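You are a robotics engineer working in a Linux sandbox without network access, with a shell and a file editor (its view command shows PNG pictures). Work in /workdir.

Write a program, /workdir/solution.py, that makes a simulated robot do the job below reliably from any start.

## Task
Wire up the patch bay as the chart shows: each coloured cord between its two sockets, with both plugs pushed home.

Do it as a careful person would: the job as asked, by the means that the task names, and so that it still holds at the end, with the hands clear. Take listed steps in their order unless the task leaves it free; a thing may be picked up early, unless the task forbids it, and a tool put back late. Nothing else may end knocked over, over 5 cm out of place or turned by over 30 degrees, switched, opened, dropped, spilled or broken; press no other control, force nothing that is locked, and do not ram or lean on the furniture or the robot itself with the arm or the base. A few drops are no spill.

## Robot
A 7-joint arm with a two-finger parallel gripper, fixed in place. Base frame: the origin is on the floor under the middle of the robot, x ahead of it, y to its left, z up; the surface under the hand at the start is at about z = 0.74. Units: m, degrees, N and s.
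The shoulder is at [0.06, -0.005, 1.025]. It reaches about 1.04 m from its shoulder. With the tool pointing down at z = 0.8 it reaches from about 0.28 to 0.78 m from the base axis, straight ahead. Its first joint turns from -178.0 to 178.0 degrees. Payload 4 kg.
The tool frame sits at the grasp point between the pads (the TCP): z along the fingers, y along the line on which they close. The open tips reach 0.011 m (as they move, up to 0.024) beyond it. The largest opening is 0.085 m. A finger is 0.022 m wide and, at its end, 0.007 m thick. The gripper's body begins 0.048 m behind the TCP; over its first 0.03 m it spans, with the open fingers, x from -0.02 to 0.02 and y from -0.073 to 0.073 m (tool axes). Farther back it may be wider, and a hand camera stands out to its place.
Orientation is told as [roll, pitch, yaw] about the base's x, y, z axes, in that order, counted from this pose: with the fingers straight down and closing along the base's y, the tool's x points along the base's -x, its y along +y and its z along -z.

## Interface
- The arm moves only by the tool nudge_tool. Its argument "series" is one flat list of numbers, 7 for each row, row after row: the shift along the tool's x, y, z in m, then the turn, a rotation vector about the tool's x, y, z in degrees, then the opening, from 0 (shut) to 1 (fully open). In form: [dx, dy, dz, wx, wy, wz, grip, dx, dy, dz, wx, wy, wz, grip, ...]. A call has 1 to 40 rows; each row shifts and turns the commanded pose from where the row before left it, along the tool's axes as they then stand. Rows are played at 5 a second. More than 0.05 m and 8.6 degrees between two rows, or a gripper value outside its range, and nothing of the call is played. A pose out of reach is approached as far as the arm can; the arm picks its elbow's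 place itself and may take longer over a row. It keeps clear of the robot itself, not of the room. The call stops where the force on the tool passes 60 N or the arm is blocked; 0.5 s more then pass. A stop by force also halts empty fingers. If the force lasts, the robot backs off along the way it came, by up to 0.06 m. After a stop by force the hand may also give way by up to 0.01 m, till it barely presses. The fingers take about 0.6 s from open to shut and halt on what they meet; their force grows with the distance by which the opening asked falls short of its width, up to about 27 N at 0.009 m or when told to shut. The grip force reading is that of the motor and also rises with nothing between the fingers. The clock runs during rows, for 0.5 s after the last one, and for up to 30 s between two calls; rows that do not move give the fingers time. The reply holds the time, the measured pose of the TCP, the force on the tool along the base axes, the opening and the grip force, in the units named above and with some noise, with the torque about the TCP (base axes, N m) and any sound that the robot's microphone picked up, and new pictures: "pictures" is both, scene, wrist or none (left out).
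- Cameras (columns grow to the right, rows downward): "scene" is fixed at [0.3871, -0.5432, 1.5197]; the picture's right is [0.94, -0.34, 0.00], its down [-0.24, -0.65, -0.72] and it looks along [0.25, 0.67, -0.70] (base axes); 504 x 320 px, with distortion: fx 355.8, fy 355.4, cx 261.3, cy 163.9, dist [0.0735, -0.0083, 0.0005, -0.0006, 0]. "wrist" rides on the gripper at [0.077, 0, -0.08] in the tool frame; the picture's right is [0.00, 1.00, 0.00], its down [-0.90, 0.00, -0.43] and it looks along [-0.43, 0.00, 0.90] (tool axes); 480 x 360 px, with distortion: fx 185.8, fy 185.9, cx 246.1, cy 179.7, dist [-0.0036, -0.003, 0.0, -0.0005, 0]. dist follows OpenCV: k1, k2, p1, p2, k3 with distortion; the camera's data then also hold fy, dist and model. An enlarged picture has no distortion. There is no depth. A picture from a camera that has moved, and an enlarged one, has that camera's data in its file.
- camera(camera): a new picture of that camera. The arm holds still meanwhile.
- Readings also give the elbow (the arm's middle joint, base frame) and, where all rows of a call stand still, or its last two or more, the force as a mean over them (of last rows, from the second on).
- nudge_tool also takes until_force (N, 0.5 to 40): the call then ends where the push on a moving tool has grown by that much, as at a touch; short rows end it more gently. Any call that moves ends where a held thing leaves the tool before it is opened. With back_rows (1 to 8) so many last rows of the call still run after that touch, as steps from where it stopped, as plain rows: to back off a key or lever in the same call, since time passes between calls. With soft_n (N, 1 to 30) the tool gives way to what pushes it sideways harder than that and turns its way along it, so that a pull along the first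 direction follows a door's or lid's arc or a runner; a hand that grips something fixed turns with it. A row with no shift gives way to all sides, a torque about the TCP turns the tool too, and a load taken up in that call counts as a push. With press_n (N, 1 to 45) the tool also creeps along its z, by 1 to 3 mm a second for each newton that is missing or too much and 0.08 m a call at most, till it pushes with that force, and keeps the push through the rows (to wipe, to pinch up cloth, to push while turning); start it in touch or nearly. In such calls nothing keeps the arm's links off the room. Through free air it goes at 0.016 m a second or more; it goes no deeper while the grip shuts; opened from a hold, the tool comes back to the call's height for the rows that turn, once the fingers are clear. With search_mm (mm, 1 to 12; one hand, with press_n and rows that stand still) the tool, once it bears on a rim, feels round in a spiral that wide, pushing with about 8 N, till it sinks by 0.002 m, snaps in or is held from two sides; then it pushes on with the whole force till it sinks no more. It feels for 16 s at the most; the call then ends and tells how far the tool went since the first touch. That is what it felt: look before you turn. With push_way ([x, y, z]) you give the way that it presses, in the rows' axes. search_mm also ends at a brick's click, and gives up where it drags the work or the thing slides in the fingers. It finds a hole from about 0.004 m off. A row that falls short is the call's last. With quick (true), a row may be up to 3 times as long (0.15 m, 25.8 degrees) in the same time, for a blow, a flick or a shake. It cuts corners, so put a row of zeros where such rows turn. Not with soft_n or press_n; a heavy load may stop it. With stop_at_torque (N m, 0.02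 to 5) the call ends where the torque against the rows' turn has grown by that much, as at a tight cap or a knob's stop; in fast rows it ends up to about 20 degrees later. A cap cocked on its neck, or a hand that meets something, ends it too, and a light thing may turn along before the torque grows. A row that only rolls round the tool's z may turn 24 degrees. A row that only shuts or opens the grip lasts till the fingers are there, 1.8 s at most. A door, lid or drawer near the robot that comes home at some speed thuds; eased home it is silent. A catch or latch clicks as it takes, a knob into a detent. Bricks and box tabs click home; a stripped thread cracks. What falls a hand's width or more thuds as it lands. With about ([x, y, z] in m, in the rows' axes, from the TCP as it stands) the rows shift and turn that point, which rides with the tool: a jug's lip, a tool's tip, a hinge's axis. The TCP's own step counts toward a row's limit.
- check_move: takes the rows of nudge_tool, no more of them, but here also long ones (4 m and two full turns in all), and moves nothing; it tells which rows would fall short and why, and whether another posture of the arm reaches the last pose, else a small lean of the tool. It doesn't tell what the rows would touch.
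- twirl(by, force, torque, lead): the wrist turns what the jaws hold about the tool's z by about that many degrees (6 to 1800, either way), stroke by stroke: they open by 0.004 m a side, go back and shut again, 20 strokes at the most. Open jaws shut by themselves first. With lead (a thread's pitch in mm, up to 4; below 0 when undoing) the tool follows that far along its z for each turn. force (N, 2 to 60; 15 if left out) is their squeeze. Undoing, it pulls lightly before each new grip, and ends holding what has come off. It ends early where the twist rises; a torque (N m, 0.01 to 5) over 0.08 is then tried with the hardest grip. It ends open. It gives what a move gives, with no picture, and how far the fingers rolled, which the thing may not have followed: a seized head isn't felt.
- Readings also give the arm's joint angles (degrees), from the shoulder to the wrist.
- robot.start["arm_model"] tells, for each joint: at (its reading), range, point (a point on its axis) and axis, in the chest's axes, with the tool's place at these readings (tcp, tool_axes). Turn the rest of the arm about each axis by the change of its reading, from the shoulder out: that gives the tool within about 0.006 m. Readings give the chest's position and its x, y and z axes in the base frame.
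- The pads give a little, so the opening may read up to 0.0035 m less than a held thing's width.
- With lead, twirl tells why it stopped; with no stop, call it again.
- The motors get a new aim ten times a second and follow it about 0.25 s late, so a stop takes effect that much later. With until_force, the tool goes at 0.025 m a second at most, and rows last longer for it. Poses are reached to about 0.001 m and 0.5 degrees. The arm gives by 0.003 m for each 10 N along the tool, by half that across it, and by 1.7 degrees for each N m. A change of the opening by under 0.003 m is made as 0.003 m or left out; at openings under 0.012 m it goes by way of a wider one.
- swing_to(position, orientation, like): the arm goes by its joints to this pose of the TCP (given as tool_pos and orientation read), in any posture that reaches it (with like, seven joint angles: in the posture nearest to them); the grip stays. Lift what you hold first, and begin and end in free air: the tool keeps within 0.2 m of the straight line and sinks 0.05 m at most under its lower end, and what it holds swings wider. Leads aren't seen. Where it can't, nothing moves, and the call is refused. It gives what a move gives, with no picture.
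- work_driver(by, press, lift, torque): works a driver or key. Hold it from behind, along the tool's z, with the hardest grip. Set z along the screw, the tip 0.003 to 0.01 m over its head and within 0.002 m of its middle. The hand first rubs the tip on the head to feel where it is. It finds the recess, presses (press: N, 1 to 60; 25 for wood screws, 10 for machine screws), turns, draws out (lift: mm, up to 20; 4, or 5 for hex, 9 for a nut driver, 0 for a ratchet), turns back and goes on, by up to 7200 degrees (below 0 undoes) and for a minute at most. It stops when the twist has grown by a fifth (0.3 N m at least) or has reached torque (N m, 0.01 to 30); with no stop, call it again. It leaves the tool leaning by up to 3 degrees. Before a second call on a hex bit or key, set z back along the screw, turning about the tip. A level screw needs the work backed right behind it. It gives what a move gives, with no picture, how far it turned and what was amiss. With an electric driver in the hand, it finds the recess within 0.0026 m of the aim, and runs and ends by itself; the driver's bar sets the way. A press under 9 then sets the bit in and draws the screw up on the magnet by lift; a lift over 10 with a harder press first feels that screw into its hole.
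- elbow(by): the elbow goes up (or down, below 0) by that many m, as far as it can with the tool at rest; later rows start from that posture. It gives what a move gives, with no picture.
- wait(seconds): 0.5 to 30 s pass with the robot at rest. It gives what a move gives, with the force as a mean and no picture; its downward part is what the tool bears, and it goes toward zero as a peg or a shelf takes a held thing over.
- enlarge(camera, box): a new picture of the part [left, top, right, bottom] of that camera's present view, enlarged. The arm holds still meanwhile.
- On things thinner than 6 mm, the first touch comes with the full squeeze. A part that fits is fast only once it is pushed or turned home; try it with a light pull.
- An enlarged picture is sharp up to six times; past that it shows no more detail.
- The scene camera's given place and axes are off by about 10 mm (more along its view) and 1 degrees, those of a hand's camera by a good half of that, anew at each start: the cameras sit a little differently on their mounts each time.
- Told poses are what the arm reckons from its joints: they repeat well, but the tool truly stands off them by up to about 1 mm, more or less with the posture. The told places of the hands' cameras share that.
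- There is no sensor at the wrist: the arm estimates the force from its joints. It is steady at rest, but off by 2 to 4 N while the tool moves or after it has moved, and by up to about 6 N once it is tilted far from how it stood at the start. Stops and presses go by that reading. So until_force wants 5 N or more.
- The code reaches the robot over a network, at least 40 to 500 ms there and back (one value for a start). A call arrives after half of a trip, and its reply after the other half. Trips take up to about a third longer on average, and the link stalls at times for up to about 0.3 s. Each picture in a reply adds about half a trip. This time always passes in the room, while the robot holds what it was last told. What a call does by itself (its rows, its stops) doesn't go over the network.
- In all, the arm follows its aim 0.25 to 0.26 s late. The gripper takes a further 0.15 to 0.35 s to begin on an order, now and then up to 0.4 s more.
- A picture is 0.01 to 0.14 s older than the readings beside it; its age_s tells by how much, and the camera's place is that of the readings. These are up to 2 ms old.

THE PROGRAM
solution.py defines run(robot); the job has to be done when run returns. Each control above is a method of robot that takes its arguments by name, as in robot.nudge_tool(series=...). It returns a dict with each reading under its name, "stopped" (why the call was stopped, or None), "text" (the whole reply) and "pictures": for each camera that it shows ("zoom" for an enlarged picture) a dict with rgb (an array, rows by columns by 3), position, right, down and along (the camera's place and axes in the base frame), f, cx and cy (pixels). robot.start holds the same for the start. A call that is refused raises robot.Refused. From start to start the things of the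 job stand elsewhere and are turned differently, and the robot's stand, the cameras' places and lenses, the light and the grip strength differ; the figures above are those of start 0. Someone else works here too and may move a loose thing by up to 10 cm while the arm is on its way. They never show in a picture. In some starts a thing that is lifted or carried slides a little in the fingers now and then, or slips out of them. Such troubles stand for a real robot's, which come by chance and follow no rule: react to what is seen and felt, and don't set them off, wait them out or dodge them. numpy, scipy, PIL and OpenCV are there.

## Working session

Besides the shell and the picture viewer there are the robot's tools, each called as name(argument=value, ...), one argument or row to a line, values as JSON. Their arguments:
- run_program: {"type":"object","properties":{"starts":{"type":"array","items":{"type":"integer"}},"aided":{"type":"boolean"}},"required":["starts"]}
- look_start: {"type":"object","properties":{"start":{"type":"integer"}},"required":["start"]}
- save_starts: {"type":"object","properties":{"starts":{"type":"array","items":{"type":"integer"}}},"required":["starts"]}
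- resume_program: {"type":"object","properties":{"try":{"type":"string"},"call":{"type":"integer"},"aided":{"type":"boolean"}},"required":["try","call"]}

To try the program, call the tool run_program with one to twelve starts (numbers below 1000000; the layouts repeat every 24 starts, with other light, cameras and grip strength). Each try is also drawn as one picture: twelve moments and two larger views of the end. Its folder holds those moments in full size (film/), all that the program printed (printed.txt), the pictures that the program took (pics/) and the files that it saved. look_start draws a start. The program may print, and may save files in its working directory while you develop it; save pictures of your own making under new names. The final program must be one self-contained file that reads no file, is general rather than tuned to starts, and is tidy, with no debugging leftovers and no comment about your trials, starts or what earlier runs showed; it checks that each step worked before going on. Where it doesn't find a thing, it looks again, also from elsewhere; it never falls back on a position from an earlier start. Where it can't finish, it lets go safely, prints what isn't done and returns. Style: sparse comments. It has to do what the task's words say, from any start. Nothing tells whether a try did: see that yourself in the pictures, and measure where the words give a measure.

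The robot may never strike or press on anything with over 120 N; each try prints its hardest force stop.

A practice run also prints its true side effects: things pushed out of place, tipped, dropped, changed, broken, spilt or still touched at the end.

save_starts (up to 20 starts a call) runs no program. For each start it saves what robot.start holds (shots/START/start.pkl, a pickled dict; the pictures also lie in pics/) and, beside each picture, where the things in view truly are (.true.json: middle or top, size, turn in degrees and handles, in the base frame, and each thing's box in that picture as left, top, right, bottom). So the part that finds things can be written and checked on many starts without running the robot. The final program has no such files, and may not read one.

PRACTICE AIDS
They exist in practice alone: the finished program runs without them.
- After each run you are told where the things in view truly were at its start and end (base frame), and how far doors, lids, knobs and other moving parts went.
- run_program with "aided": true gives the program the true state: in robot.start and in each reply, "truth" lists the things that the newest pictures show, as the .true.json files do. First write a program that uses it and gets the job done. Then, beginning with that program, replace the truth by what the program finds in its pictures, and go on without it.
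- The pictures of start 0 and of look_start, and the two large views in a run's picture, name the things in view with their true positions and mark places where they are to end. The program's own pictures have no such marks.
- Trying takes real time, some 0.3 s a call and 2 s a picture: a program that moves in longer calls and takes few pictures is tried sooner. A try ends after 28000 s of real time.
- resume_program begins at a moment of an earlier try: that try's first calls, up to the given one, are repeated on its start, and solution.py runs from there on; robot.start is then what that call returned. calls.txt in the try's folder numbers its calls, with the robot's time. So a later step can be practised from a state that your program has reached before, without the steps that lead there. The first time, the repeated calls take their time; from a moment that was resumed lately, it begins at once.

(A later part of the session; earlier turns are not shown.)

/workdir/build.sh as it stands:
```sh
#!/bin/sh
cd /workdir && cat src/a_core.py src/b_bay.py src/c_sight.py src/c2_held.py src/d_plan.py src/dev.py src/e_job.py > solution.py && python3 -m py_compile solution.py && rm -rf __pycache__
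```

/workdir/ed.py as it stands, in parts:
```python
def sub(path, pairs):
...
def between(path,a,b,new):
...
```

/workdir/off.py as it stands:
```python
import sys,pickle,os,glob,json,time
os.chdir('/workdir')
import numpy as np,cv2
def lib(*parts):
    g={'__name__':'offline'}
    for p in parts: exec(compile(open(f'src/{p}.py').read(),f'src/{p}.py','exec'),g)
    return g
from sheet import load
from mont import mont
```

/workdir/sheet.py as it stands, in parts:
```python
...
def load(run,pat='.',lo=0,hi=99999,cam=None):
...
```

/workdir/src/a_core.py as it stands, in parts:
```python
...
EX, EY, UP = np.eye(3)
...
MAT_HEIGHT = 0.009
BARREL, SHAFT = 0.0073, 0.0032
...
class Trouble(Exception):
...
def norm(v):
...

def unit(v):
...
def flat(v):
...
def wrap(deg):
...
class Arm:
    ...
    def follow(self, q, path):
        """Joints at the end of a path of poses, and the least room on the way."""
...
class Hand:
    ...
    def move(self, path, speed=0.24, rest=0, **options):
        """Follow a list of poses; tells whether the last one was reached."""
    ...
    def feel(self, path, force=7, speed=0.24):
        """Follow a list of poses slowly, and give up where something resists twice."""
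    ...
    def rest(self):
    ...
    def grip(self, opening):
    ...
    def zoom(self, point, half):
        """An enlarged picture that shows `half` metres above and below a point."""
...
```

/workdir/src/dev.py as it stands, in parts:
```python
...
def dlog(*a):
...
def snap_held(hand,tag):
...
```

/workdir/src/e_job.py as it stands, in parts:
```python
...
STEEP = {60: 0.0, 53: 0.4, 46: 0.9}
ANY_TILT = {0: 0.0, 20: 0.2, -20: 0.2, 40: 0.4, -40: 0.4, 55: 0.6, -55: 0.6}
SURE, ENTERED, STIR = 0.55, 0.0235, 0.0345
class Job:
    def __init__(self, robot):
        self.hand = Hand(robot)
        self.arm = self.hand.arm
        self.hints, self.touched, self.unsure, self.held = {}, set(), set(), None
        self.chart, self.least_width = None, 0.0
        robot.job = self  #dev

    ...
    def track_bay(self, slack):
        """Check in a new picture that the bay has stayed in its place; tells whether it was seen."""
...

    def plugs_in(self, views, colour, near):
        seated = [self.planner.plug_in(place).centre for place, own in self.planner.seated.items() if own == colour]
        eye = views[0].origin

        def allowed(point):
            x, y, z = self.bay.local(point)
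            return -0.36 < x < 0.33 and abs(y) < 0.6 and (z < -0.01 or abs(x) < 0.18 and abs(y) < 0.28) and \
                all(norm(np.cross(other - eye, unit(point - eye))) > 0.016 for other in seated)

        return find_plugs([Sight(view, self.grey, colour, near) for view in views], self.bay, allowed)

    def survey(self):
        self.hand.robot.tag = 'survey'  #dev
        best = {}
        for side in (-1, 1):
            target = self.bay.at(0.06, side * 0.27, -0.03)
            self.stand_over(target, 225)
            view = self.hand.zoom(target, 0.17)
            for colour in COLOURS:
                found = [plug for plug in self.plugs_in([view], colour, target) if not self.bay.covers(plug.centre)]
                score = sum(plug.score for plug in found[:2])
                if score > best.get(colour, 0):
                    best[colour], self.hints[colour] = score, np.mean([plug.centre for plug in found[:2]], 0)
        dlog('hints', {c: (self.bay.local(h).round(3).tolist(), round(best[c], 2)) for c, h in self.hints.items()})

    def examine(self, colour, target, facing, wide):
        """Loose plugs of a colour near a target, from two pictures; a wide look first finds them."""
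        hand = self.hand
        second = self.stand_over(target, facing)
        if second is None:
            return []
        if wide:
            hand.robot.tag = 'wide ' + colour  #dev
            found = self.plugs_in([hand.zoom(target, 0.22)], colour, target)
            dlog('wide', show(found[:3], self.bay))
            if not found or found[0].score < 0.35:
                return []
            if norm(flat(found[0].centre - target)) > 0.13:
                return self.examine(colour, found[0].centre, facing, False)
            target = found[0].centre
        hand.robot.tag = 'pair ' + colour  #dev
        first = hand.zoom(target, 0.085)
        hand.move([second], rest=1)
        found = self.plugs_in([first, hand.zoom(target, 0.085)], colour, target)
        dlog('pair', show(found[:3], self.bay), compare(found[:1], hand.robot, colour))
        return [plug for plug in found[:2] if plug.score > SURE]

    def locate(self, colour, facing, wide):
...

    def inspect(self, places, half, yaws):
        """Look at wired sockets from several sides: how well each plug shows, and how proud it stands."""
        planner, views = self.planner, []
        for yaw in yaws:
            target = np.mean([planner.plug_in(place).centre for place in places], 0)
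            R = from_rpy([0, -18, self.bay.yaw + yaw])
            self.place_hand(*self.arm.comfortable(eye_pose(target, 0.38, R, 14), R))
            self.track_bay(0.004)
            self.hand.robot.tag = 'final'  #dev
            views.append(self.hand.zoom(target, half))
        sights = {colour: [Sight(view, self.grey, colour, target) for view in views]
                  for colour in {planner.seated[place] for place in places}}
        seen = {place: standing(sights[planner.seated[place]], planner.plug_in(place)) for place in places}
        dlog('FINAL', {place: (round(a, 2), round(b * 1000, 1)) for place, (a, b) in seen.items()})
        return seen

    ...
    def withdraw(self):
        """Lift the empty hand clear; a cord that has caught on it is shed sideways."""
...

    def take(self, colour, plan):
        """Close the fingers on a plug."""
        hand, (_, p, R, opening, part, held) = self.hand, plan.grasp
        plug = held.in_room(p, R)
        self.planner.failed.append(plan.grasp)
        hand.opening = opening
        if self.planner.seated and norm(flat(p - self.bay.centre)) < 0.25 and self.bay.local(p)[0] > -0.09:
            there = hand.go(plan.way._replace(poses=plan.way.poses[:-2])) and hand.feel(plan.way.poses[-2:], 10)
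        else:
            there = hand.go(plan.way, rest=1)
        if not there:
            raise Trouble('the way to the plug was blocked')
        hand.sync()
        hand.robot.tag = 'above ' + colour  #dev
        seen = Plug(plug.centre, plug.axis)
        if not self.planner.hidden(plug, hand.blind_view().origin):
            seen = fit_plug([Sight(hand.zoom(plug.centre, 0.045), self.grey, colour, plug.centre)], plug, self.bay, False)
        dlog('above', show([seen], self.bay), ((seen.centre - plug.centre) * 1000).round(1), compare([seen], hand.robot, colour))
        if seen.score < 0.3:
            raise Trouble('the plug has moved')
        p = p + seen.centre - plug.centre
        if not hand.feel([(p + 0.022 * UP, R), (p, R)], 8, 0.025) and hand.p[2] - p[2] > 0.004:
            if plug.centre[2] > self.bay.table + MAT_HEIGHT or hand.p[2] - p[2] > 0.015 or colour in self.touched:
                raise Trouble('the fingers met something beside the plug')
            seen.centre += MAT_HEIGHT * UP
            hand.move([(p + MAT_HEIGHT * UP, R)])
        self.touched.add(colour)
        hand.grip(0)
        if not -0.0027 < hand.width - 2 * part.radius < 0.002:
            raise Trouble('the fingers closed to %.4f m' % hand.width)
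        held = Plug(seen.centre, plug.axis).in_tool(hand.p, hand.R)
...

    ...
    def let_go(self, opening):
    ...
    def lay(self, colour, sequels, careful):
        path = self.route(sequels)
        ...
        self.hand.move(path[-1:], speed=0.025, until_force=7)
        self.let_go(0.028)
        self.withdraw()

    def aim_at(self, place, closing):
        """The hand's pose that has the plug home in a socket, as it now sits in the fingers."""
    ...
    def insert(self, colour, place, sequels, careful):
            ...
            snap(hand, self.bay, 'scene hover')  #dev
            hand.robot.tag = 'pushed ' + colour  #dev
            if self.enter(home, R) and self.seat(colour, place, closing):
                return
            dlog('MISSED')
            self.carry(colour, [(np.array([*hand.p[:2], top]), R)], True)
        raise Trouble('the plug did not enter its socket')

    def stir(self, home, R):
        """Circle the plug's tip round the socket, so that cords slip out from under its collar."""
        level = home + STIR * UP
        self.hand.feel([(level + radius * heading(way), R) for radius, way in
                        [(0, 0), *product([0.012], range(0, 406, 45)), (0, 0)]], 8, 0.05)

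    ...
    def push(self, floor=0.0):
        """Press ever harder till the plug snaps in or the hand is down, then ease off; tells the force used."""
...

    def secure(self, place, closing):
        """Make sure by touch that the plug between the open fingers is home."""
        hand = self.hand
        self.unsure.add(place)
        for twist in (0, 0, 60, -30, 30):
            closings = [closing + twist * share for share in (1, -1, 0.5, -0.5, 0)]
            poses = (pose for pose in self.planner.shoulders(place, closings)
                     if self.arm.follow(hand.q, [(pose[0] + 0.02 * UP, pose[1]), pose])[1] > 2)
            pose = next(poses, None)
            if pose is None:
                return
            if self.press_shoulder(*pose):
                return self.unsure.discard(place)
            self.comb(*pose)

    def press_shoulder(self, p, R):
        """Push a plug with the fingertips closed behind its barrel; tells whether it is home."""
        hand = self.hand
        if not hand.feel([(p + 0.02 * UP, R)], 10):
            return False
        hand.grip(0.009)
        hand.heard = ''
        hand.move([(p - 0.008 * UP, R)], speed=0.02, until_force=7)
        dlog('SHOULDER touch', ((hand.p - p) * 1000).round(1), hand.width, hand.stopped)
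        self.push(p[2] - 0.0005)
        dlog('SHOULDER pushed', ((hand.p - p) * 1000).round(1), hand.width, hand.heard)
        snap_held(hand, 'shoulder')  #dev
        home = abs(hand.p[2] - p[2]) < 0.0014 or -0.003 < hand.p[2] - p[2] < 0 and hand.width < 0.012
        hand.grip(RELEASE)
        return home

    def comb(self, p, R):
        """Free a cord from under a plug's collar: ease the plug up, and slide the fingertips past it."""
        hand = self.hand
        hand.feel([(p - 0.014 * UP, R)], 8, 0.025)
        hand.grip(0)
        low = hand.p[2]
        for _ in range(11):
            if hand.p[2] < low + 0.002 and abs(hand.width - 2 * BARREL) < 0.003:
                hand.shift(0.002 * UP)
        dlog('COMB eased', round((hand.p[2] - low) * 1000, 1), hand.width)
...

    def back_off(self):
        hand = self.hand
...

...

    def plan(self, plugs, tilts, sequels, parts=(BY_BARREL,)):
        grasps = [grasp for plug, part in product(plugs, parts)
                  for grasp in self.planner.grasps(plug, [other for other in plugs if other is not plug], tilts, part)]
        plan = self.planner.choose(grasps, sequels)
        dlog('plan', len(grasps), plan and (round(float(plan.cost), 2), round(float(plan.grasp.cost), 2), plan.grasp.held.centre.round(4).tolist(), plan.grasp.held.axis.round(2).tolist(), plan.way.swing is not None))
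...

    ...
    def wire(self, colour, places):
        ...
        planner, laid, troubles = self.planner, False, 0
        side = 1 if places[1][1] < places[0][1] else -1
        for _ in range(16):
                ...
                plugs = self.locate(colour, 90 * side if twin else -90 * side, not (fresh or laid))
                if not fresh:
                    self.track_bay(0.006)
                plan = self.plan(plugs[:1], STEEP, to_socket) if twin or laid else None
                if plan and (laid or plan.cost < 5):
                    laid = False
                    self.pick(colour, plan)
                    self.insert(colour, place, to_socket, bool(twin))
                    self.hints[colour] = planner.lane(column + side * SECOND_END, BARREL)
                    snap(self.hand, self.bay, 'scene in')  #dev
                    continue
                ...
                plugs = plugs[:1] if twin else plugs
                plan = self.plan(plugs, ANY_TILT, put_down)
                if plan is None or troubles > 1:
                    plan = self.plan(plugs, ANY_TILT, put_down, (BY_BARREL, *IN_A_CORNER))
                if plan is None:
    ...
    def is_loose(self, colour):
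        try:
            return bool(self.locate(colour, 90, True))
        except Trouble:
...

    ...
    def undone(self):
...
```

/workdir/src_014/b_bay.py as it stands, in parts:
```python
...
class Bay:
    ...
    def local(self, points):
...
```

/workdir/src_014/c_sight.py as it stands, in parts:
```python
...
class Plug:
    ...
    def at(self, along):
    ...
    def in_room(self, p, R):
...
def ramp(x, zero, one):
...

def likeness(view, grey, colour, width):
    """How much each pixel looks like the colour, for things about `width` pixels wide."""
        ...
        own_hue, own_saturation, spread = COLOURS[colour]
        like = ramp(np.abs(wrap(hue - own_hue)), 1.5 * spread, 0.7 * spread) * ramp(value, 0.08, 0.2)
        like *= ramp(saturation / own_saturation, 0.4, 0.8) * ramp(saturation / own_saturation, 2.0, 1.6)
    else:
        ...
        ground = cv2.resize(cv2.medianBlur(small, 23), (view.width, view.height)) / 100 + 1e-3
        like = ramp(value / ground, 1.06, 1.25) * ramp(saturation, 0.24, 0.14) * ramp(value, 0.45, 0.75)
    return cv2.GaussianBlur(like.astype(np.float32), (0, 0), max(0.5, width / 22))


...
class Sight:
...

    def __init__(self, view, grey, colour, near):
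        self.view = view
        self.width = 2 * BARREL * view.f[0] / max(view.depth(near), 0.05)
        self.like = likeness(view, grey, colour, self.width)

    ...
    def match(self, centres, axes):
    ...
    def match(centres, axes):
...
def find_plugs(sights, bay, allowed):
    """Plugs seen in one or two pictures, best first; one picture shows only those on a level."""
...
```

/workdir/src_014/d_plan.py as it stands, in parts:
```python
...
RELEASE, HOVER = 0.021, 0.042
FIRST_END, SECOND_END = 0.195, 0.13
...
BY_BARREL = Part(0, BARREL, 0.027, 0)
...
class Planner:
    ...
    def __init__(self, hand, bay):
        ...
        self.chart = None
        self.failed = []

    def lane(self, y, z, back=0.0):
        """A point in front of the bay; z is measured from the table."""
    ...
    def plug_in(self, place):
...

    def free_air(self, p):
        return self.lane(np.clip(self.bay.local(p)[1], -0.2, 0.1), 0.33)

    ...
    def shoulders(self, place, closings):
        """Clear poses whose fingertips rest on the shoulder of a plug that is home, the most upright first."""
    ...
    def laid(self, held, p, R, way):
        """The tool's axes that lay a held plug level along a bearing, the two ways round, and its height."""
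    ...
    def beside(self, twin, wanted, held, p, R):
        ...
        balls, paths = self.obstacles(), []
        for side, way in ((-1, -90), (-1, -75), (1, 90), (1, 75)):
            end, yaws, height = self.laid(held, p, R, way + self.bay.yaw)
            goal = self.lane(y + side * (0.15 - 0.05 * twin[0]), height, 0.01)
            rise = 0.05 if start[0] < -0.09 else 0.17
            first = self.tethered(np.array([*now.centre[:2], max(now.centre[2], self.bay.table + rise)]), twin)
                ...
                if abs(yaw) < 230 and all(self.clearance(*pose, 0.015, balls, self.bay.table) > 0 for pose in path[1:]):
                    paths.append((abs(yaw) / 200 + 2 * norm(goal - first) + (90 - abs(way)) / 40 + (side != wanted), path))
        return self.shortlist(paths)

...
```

View /workdir/v/a.png

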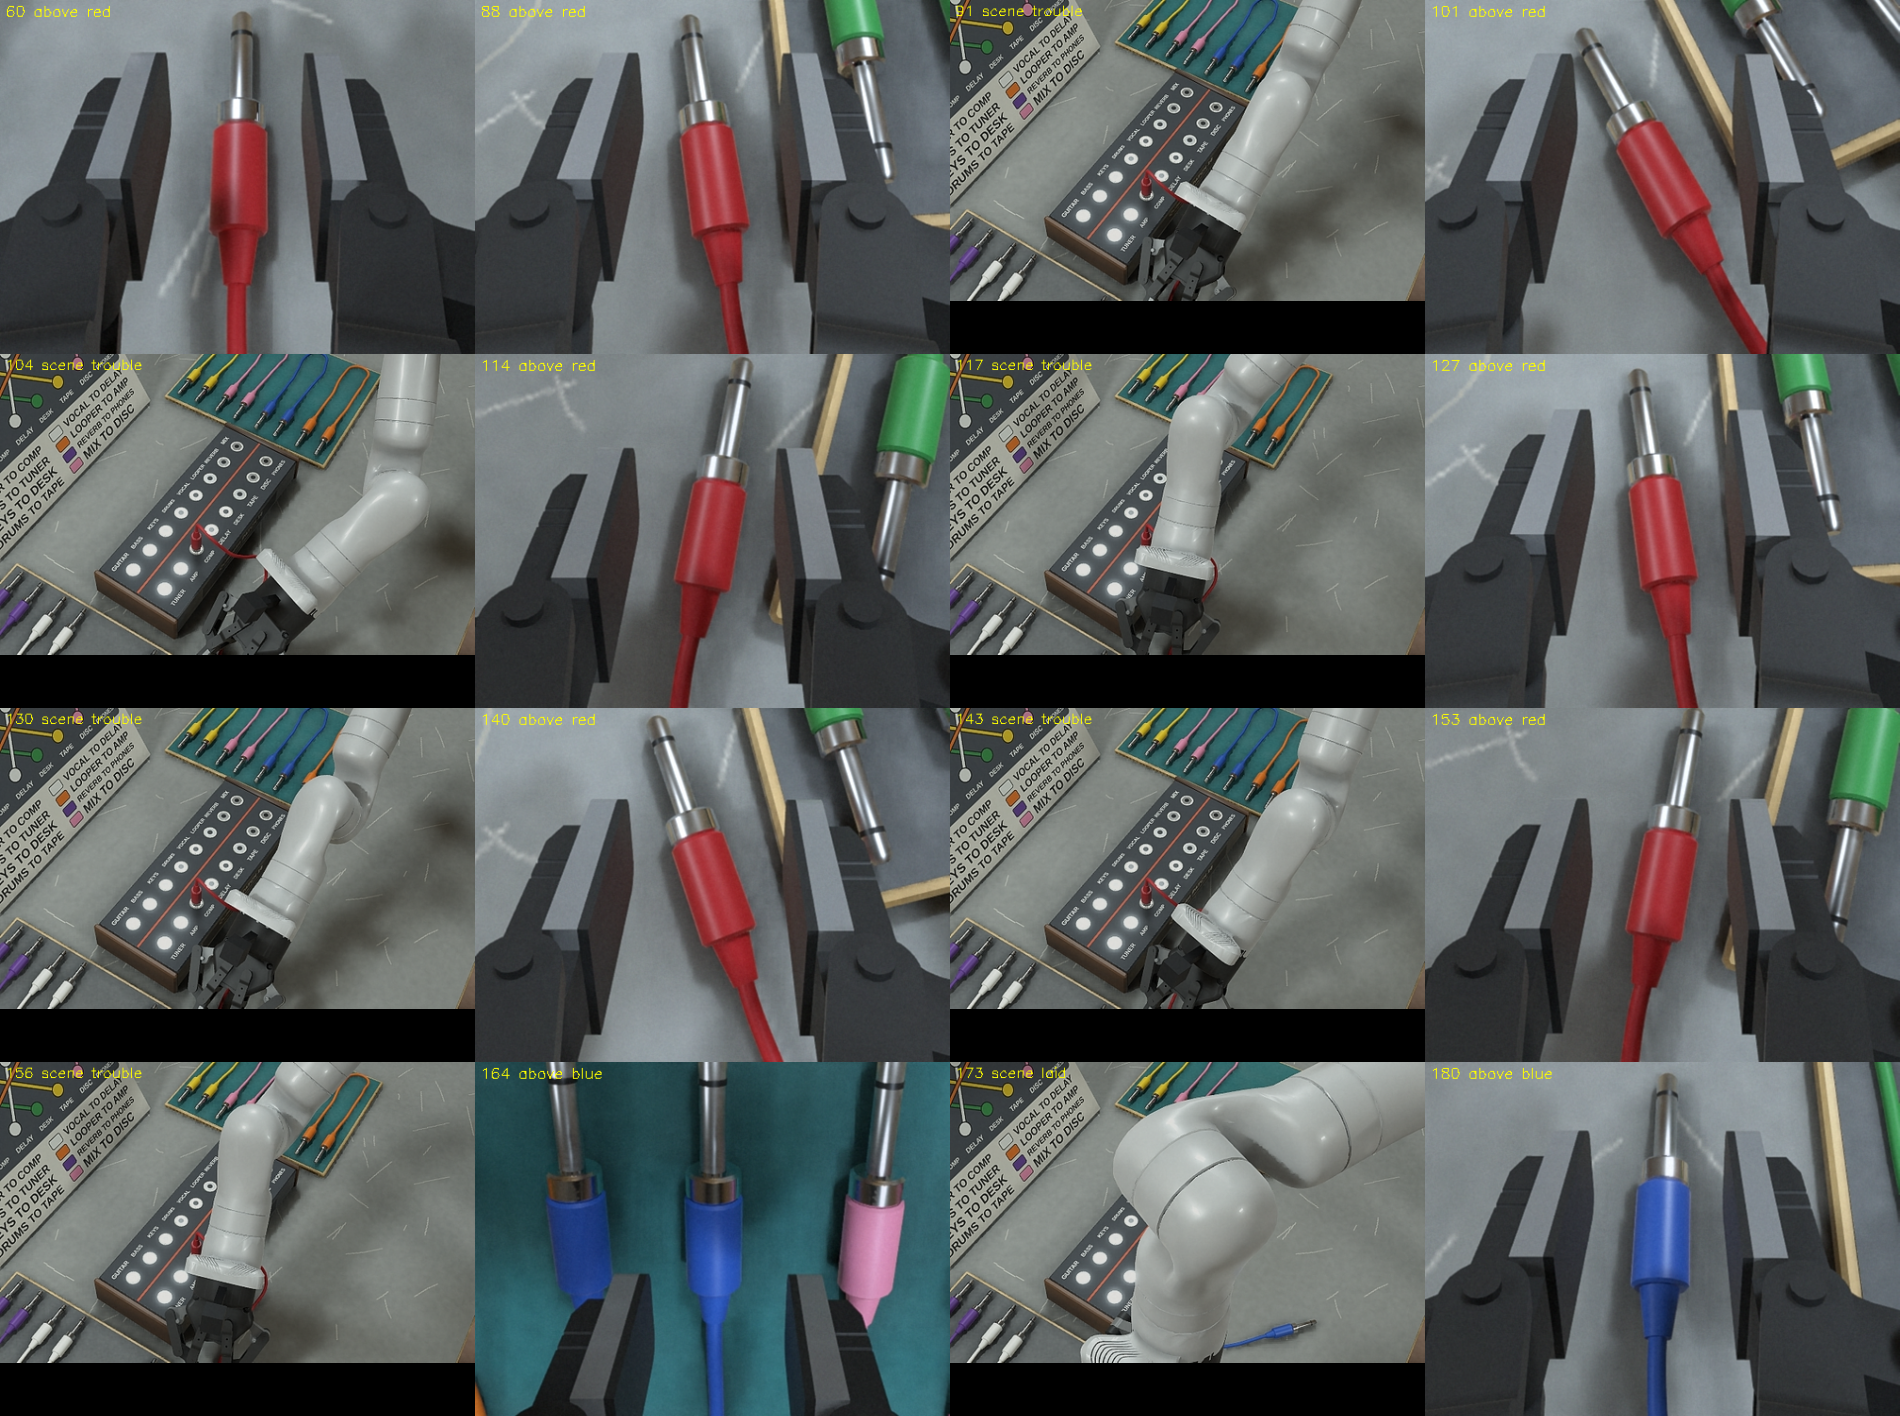

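```bash
cd /workdir; python3 - <<'EOF'
from ed import *
sub('src/c_sight.py',[('def likeness(view, grey, colour, width):','def likeness(view, grey, colour, width, leeway=1):'),
('np.abs(wrap(hue - own_hue)), 1.5 * spread','np.abs(wrap(hue - own_hue)) / leeway, 1.5 * spread'),
('ramp(saturation / own_saturation, 2.0, 1.6)','ramp(saturation / own_saturation / leeway, 2.0, 1.6)'),
('ramp(saturation, 0.24, 0.14) * ramp(value, 0.45, 0.75)','ramp(saturation / leeway, 0.24, 0.14) * ramp(value * leeway, 0.45, 0.75)'),
('def __init__(self, view, grey, colour, near):','def __init__(self, view, grey, colour, near, leeway=1):'),
('likeness(view, grey, colour, self.width)','likeness(view, grey, colour, self.width, leeway)')])
sub('src/d_plan.py',[('''        self.failed = []
''','''        self.failed, self.laid_at = [], []
'''),
('''    def free_air(self''','''    def behind_chart(self, point):
        across, _, before = (point - self.chart[0]) @ self.chart[1]
        return abs(across) < 0.19 and before < 0.005

    def free_air(self'''),
('''        for side, way in ((-1, -90), (-1, -75), (1, 90), (1, 75)):
            end, yaws, height = self.laid(held, p, R, way + self.bay.yaw)
            goal = self.lane(y + side * (0.15 - 0.05 * twin[0]), height, 0.01)
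''','''        for side, (slant, out, back) in product((-1, 1), ((0, 0.15, 0.01), (15, 0.15, 0.01), (20, 0.19, -0.02))):
            way = side * (90 - slant)
            end, yaws, height = self.laid(held, p, R, way + self.bay.yaw)
            goal = self.lane(y + side * (out - 0.05 * twin[0]), height, back)
            price = slant / 40 + (side != wanted) + 1.5 * sum(norm(flat(goal - old)) < 0.02 for old in self.laid_at)
'''),
("paths.append((abs(yaw) / 200 + 2 * norm(goal - first) + (90 - abs(way)) / 40 + (side != wanted), path))","paths.append((price + abs(yaw) / 200 + 2 * norm(goal - first), path))")])
J='src/e_job.py'
between(J,'    def plugs_in(','    def survey(','''    def plugs_in(self, views, colour, near):
        seated = [self.planner.plug_in(place).centre for place, own in self.planner.seated.items() if own == colour]
        eye = views[0].origin

        def allowed(point):
            x, y, z = self.bay.local(point)
            around = -0.36 < x < 0.33 and abs(y) < 0.6 and (z < -0.01 or abs(x) < 0.18 and abs(y) < 0.28)
            tethered = not seated or min(norm(point - other) for other in seated) < 0.33
            return around and tethered and not self.planner.behind_chart(point) and \\
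                all(norm(np.cross(other - eye, unit(point - eye))) > 0.016 for other in seated)

        return find_plugs([Sight(view, self.grey, colour, near) for view in views], self.bay, allowed)

''')
sub(J,[('''        found = self.plugs_in([first, hand.zoom(target, 0.085)], colour, target)
''','''        self.pair = first, hand.zoom(target, 0.085)
        found = self.plugs_in(self.pair, colour, target)
'''),
('''    def inspect(self''','''    def neighbours(self, colour, near):
        """Loose plugs of other colours in the last two pictures."""
        return [plug for other in self.undone() if other != colour
                for plug in self.plugs_in(self.pair, other, near)[:2] if plug.score > SURE]

    def inspect(self'''),
("self.chart, self.least_width = None, 0.0","self.chart, self.pair, self.least_width = None, (), 0.0"),
('''            seen = fit_plug([Sight(hand.zoom(plug.centre, 0.045), self.grey, colour, plug.centre)], plug, self.bay, False)
''','''            view = hand.zoom(plug.centre, 0.045)
            seen = max((fit_plug([Sight(view, self.grey, colour, plug.centre, leeway)], plug, self.bay, False)
                        for leeway in (1, 1.8)), key=lambda fit: min(fit.score, SURE))
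'''),
('''        if not hand.feel([(p + 0.022 * UP, R), (p, R)], 8, 0.025) and hand.p[2] - p[2] > 0.004:
            if plug.centre[2] > self.bay.table + MAT_HEIGHT or hand.p[2] - p[2] > 0.015 or colour in self.touched:
                raise Trouble('the fingers met something beside the plug')
            seen.centre += MAT_HEIGHT * UP
            hand.move([(p + MAT_HEIGHT * UP, R)])
''','''        if not self.lower(p + 0.022 * UP, p, R):
            if plug.centre[2] > self.bay.table + MAT_HEIGHT or hand.p[2] - p[2] > 0.015:
                raise Trouble('the fingers met something beside the plug')
            if colour in self.touched:
                seen.centre += self.slide_off(p, R)
            else:
                seen.centre += MAT_HEIGHT * UP
                hand.move([(p + MAT_HEIGHT * UP, R)])
'''),
('''    def take(self, colour, plan):''','''    def lower(self, above, p, R):
        return self.hand.feel([(above, R), (p, R)], 8, 0.025) or self.hand.p[2] - p[2] < 0.004

    def slide_off(self, p, R):
        """A finger has landed on a tray's rim: take the plug to one side of it, and tell how far."""
        across = unit(flat(R[:, 1])) * -np.sign(R[:, 1] @ self.bay.axes[:, 0] + 1e-9)
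        for shift in (0.013 * across, -0.013 * across):
            self.hand.shift(0.002 * UP)
            if self.lower(np.array([*(p + shift)[:2], self.hand.aim[0][2]]), p + shift, R):
                dlog('SLID OFF', shift.round(3))
                return shift
        raise Trouble('the fingers met something beside the plug')

    def take(self, colour, plan):'''),
('''        self.let_go(0.028)
        self.withdraw()

    def aim_at''','''        self.planner.laid_at.append(self.held.in_room(self.hand.p, self.hand.R).centre)
        self.let_go(0.028)
        self.withdraw()

    def aim_at'''),
('''            hand.robot.tag = 'pushed ' + colour  #dev
''','''            hand.robot.tag = 'pushed ' + colour  #dev
            if place[0] == 0 and self.planner.seated and not self.stir(home, R):
                dlog('STIR stopped')
                home, R = self.aim_at(place, closing)
'''),
('''        self.hand.feel([(level + radius * heading(way), R) for radius, way in
                        [(0, 0), *product([0.012], range(0, 406, 45)), (0, 0)]], 8, 0.05)''',
'''        ring = [(level + 0.012 * heading(way), R) for way in range(0, 406, 45)]
        return self.hand.feel([(level, R), *ring, (level, R)], 8, 0.05)'''),
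('''    def plan(self, plugs, tilts, sequels, parts=(BY_BARREL,)):
        grasps = [grasp for plug, part in product(plugs, parts)
                  for grasp in self.planner.grasps(plug, [other for other in plugs if other is not plug], tilts, part)]
''','''    def plan(self, plugs, others, tilts, sequels, parts=(BY_BARREL,)):
        grasps = [grasp for plug, part in product(plugs, parts) for grasp in
                  self.planner.grasps(plug, [other for other in plugs + others if other is not plug], tilts, part)]
'''),
('''        side = 1 if places[1][1]''','''        planner.laid_at = []
        side = 1 if places[1][1]'''),
('''                if not fresh:
                    self.track_bay(0.006)
                plan = self.plan(plugs[:1], STEEP, to_socket) if twin or laid else None
                if plan and (laid or plan.cost < 5):
''','''                others = self.neighbours(colour, plugs[0].centre) if troubles else []
                if not fresh:
                    self.track_bay(0.006)
                plan = self.plan(plugs[:1], others, STEEP, to_socket) if twin or laid else None
                if plan and (laid or plan.cost < 5 - 1.5 * troubles):
'''),
('''                    self.hints[colour] = planner.lane(column + side * SECOND_END, BARREL)
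''','''                    self.hints[colour], troubles = planner.lane(column + side * SECOND_END, BARREL), 0
'''),
("plan = self.plan(plugs, ANY_TILT, put_down)","plan = self.plan(plugs, others, ANY_TILT, put_down)"),
("plan = self.plan(plugs, ANY_TILT, put_down, (BY","plan = self.plan(plugs, others, ANY_TILT, put_down, (BY"),
("return bool(self.locate(colour, 90, True))","return self.locate(colour, 90, True)[0].score > 0.65"),
])
between(J,'    def secure(','    def back_off(','''    def secure(self, place, closing):
        """Make sure by touch that the plug between the open fingers is home."""
        hand = self.hand
        self.unsure.add(place)
        for attempt, twist in enumerate((0, 0, 60, -30, 0)):
            poses = self.planner.shoulders(place, [closing + twist * share for share in (1, -1, 0.5, -0.5, 0)])
            p, R = next(((p, R) for p, R in poses if self.arm.follow(hand.q, [(p + 0.02 * UP, R), (p, R)])[1] > 2), (None, None))
            if p is None or not hand.feel([(p + 0.02 * UP, R)], 10):
                return
            if attempt:
                self.comb(p, R)
            if self.press_shoulder(p, R):
                return self.unsure.discard(place)

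    def press_shoulder(self, p, R):
        """Push a plug with the fingertips closed behind its barrel; tells whether it is home."""
        hand = self.hand
        hand.grip(0.009)
        hand.heard = ''
        hand.move([(p - 0.008 * UP, R)], speed=0.02, until_force=7)
        dlog('SHOULDER touch', ((hand.p - p) * 1000).round(1), hand.width, hand.stopped)
        self.push(p[2] - 0.0005)
        dlog('SHOULDER pushed', ((hand.p - p) * 1000).round(1), hand.width, hand.heard)
        snap_held(hand, 'shoulder')  #dev
        home = -0.003 < hand.p[2] - p[2] < 0.0014 and hand.width < 0.0125
        hand.grip(RELEASE)
        return home

    def comb(self, p, R):
        """Free a cord from under a plug's collar: ease the plug up, and slide the fingertips past it."""
        hand = self.hand
        hand.feel([(p - 0.014 * UP, R)], 8, 0.025)
        hand.grip(0)
        low = hand.p[2]
        for _ in range(11):
            if hand.p[2] < low + 0.002 and abs(hand.width - 2 * BARREL) < 0.003:
                hand.shift(0.002 * UP)
        dlog('COMB eased', round((hand.p[2] - low) * 1000, 1), hand.width)
        hand.grip(RELEASE)
        hand.rest()
        along = 0.022 * unit(flat(R[:, 0]))
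        for start, end in ((p - along, p + along), (p + along, p - along)):
            hand.feel([(np.array([*start[:2], hand.p[2]]), R), (start - 0.036 * UP, R)], 6, 0.025)
            dlog('COMB down', ((hand.p - p) * 1000).round(1))
            hand.shift(0.002 * UP)
            hand.feel([(np.array([*end[:2], hand.aim[0][2]]), R)], 7, 0.025)
            dlog('COMB along', ((hand.p - p) * 1000).round(1))
            snap_held(hand, 'comb')  #dev
        hand.feel([(np.array([*p[:2], hand.aim[0][2]]), R)], 7, 0.025)
        hand.feel([(p + 0.02 * UP, R)], 10)
        snap_held(hand, 'combed')  #dev

''')
EOF
./build.sh && cat > t_above.py <<'EOF'
from off import *
import re
g=lib('a_core','b_bay','c_sight')
View,Sight,Plug,Bay,fit_plug,heading=[g[k] for k in 'View Sight Plug Bay fit_plug heading'.split()]
for run in sorted(os.listdir('runs')):
    if not run.startswith(('014','012')): continue
    L=open(f'runs/{run}/log.txt').read().split('\n')
    for i,l in enumerate(L):
        m=re.match(r'above (\S+?)\[(.*?)\](-?\d+)/(-?\d+) \[(.*?)\]',l)
        if m and float(m.group(1))<0.6 and 'picture above' in L[i-1]:
            n=int(L[i-1].split()[0][1:]); d=pickle.load(open(f'runs/{run}/c{n:04d}.pkl','rb')); c=d['ctx']; bay=Bay(*c['bay']); colour=d['tag'].split()[1]
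            v=View(d['pictures']['zoom'],c['mount']); cen=bay.at(*(np.array(eval(m.group(2)))-[0,0,45])/1000)-np.array(m.group(5).split(),float)/1000
            s=np.radians(int(m.group(4))); pl=Plug(cen,heading(int(m.group(3)))*np.cos(s)+[0,0,np.sin(s)])
            print(run,n,colour,m.group(1),[(round(f.score,2),((f.centre-cen)*1000).round(1).tolist()) for lw in (1,1.8) for f in [fit_plug([Sight(v,c['grey'],colour,cen,lw)],pl,bay,False)]])
EOF
python3 t_above.py
```

```text
012_start0 140 blue 0.24 [(0.24, [-7.1, 4.2, 0.0]), (0.24, [-7.1, 4.2, 0.0])]
012_start0 152 blue 0.30 [(0.3, [-5.1, -0.9, 0.0]), (0.3, [-5.1, -0.9, 0.0])]
012_start0 164 blue 0.27 [(0.26, [-5.6, -0.5, 0.0]), (0.26, [-5.6, -0.5, 0.0])]
012_start0 178 blue 0.54 [(0.53, [1.3, 1.1, 0.0]), (0.53, [1.3, 1.1, 0.0])]
012_start0 226 green 0.45 [(0.44, [-1.0, 9.9, 0.0]), (0.5, [0.1, 4.3, 0.0])]
012_start0 251 green 0.21 [(0.21, [10.8, -11.0, 0.0]), (0.25, [10.7, -10.8, 0.0])]
012_start0 425 white 0.36 [(0.37, [-3.7, 7.1, 0.0]), (0.37, [-3.7, 7.1, 0.0])]
012_start0 494 orange 0.39 [(0.39, [0.9, 1.8, 0.0]), (0.39, [0.9, 1.8, 0.0])]
012_start0 588 purple 0.55 [(0.55, [1.2, 2.5, 0.0]), (0.56, [1.1, 2.5, 0.0])]
012_start0 609 purple 0.54 [(0.57, [2.7, -1.6, 0.0]), (0.64, [2.8, -1.9, 0.0])]
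012_start19 72 red 0.52 [(0.52, [-0.7, -3.6, 0.0]), (0.52, [-0.7, -4.2, 0.0])]
012_start19 200 green 0.57 [(0.57, [-7.1, 2.7, 0.0]), (0.57, [-7.3, 2.7, 0.0])]
012_start19 353 white 0.52 [(0.52, [0.5, -0.8, 0.0]), (0.52, [0.5, -0.8, 0.0])]
012_start19 479 purple 0.49 [(0.49, [-1.0, 4.3, 0.0]), (0.52, [-1.0, 4.1, 0.0])]
012_start19 578 pink 0.49 [(0.49, [9.2, 1.6, 0.0]), (0.92, [8.7, 1.2, 0.0])]
012_start23 49 red 0.49 [(0.51, [-0.4, 0.9, 0.0]), (0.51, [-0.4, 0.8, 0.0])]
012_start23 193 blue 0.47 [(0.47, [-0.4, 4.4, 0.0]), (0.47, [-0.4, 4.4, 0.0])]
012_start23 418 white 0.37 [(0.4, [-1.3, 2.5, 0.0]), (0.41, [-0.9, 2.3, 0.0])]
012_start23 520 orange 0.37 [(0.37, [-10.6, 4.9, 0.0]), (0.35, [-4.0, 3.5, 0.0])]
012_start23 544 orange 0.47 [(0.48, [-2.7, -3.6, 0.0]), (0.48, [-2.7, -3.6, 0.0])]
012_start23 558 orange 0.42 [(0.43, [-12.8, 3.6, 0.0]), (0.39, [-0.1, 2.1, 0.0])]
012_start23 698 pink 0.49 [(0.49, [-0.0, -1.3, 0.0]), (0.53, [-0.4, -4.1, 0.0])]
012_start4 52 red 0.55 [(0.55, [-1.1, 2.0, 0.0]), (0.55, [-1.0, 1.8, 0.0])]
012_start4 146 blue 0.40 [(0.4, [-1.4, -0.8, 0.0]), (0.4, [-1.4, -0.8, 0.0])]
012_start4 211 green 0.43 [(0.43, [-4.5, 1.2, 0.0]), (0.44, [-4.5, 1.1, 0.0])]
012_start4 373 white 0.56 [(0.58, [2.0, 3.5, 0.0]), (0.58, [2.0, 3.5, 0.0])]
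012_start4 514 purple 0.38 [(0.38, [-2.8, -0.6, 0.0]), (0.39, [-2.7, -1.0, 0.0])]
014_start25 500 purple 0.43 [(0.43, [0.2, -0.2, 0.0]), (0.61, [-0.0, 0.2, 0.0])]
014_start26 210 green 0.54 [(0.54, [-0.8, 0.4, 0.0]), (0.85, [-0.9, 0.2, 0.0])]
014_start29 365 white 0.51 [(0.51, [0.2, 0.6, 0.0]), (0.73, [0.2, 0.5, 0.0])]
014_start30 207 green 0.53 [(0.53, [-0.7, 0.9, 0.0]), (0.82, [-0.8, 0.5, 0.0])]
014_start30 374 white 0.34 [(0.41, [2.6, -1.7, 0.0]), (0.39, [-1.5, -4.2, 0.0])]
014_start31 588 pink 0.30 [(0.3, [0.7, -0.0, 0.0]), (0.79, [0.4, -0.2, 0.0])]
014_start32 360 white 0.58 [(0.58, [0.2, -0.7, 0.0]), (0.66, [0.2, -0.7, 0.0])]
014_start32 595 pink 0.39 [(0.39, [-0.0, 0.4, 0.0]), (0.86, [-0.1, 0.2, 0.0])]
014_start35 598 pink 0.16 [(0.13, [-0.4, -2.8, 0.0]), (0.68, [1.1, 1.2, 0.0])]
014_start37 216 green 0.43 [(0.43, [0.4, 1.3, 0.0]), (0.81, [0.7, 0.8, 0.0])]
014_start37 597 pink 0.41 [(0.41, [0.4, 0.9, 0.0]), (0.89, [-0.1, 0.8, 0.0])]
014_start39 608 pink 0.50 [(0.5, [-1.2, -1.6, 0.0]), (0.9, [-1.3, -1.5, 0.0])]
```

```bash
cd /workdir; python3 - <<'EOF'
from off import *
for run in sorted(os.listdir('runs')):
    if not run.startswith('014'): continue
    st=[l for l in open(f'runs/{run}/log.txt') if l.startswith('STATE')][0]; S=eval(st.split(' ',2)[2])
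    m,A=np.array(S['chart'][0]),np.array(S['chart'][1])
    loc=[(np.array(h)+[dx,0,0]-m)@A for h in S['hints'].values() for dx in(-0.017,0.017)]
    print(run,np.round(min(loc,key=lambda v:max(abs(v[0])-0.19,v[2]-0.005)),3))
EOF
./build.sh; cp solution.py solution_023.py; rm -rf src_023; cp -r src src_023
```

```text
014_start25 [-0.219 -0.212  0.057]
014_start26 [-0.233 -0.209  0.07 ]
014_start27 [ 0.148 -0.208  0.056]
014_start29 [-0.235 -0.212  0.066]
014_start30 [-0.266 -0.217  0.083]
014_start31 [-0.229 -0.202  0.058]
014_start32 [ 0.275 -0.19   0.02 ]
014_start34 [-0.22  -0.199  0.045]
014_start35 [ 0.181 -0.214  0.064]
014_start36 [-0.222 -0.201  0.053]
014_start37 [-0.209 -0.213  0.065]
014_start39 [ 0.206 -0.209  0.067]
```

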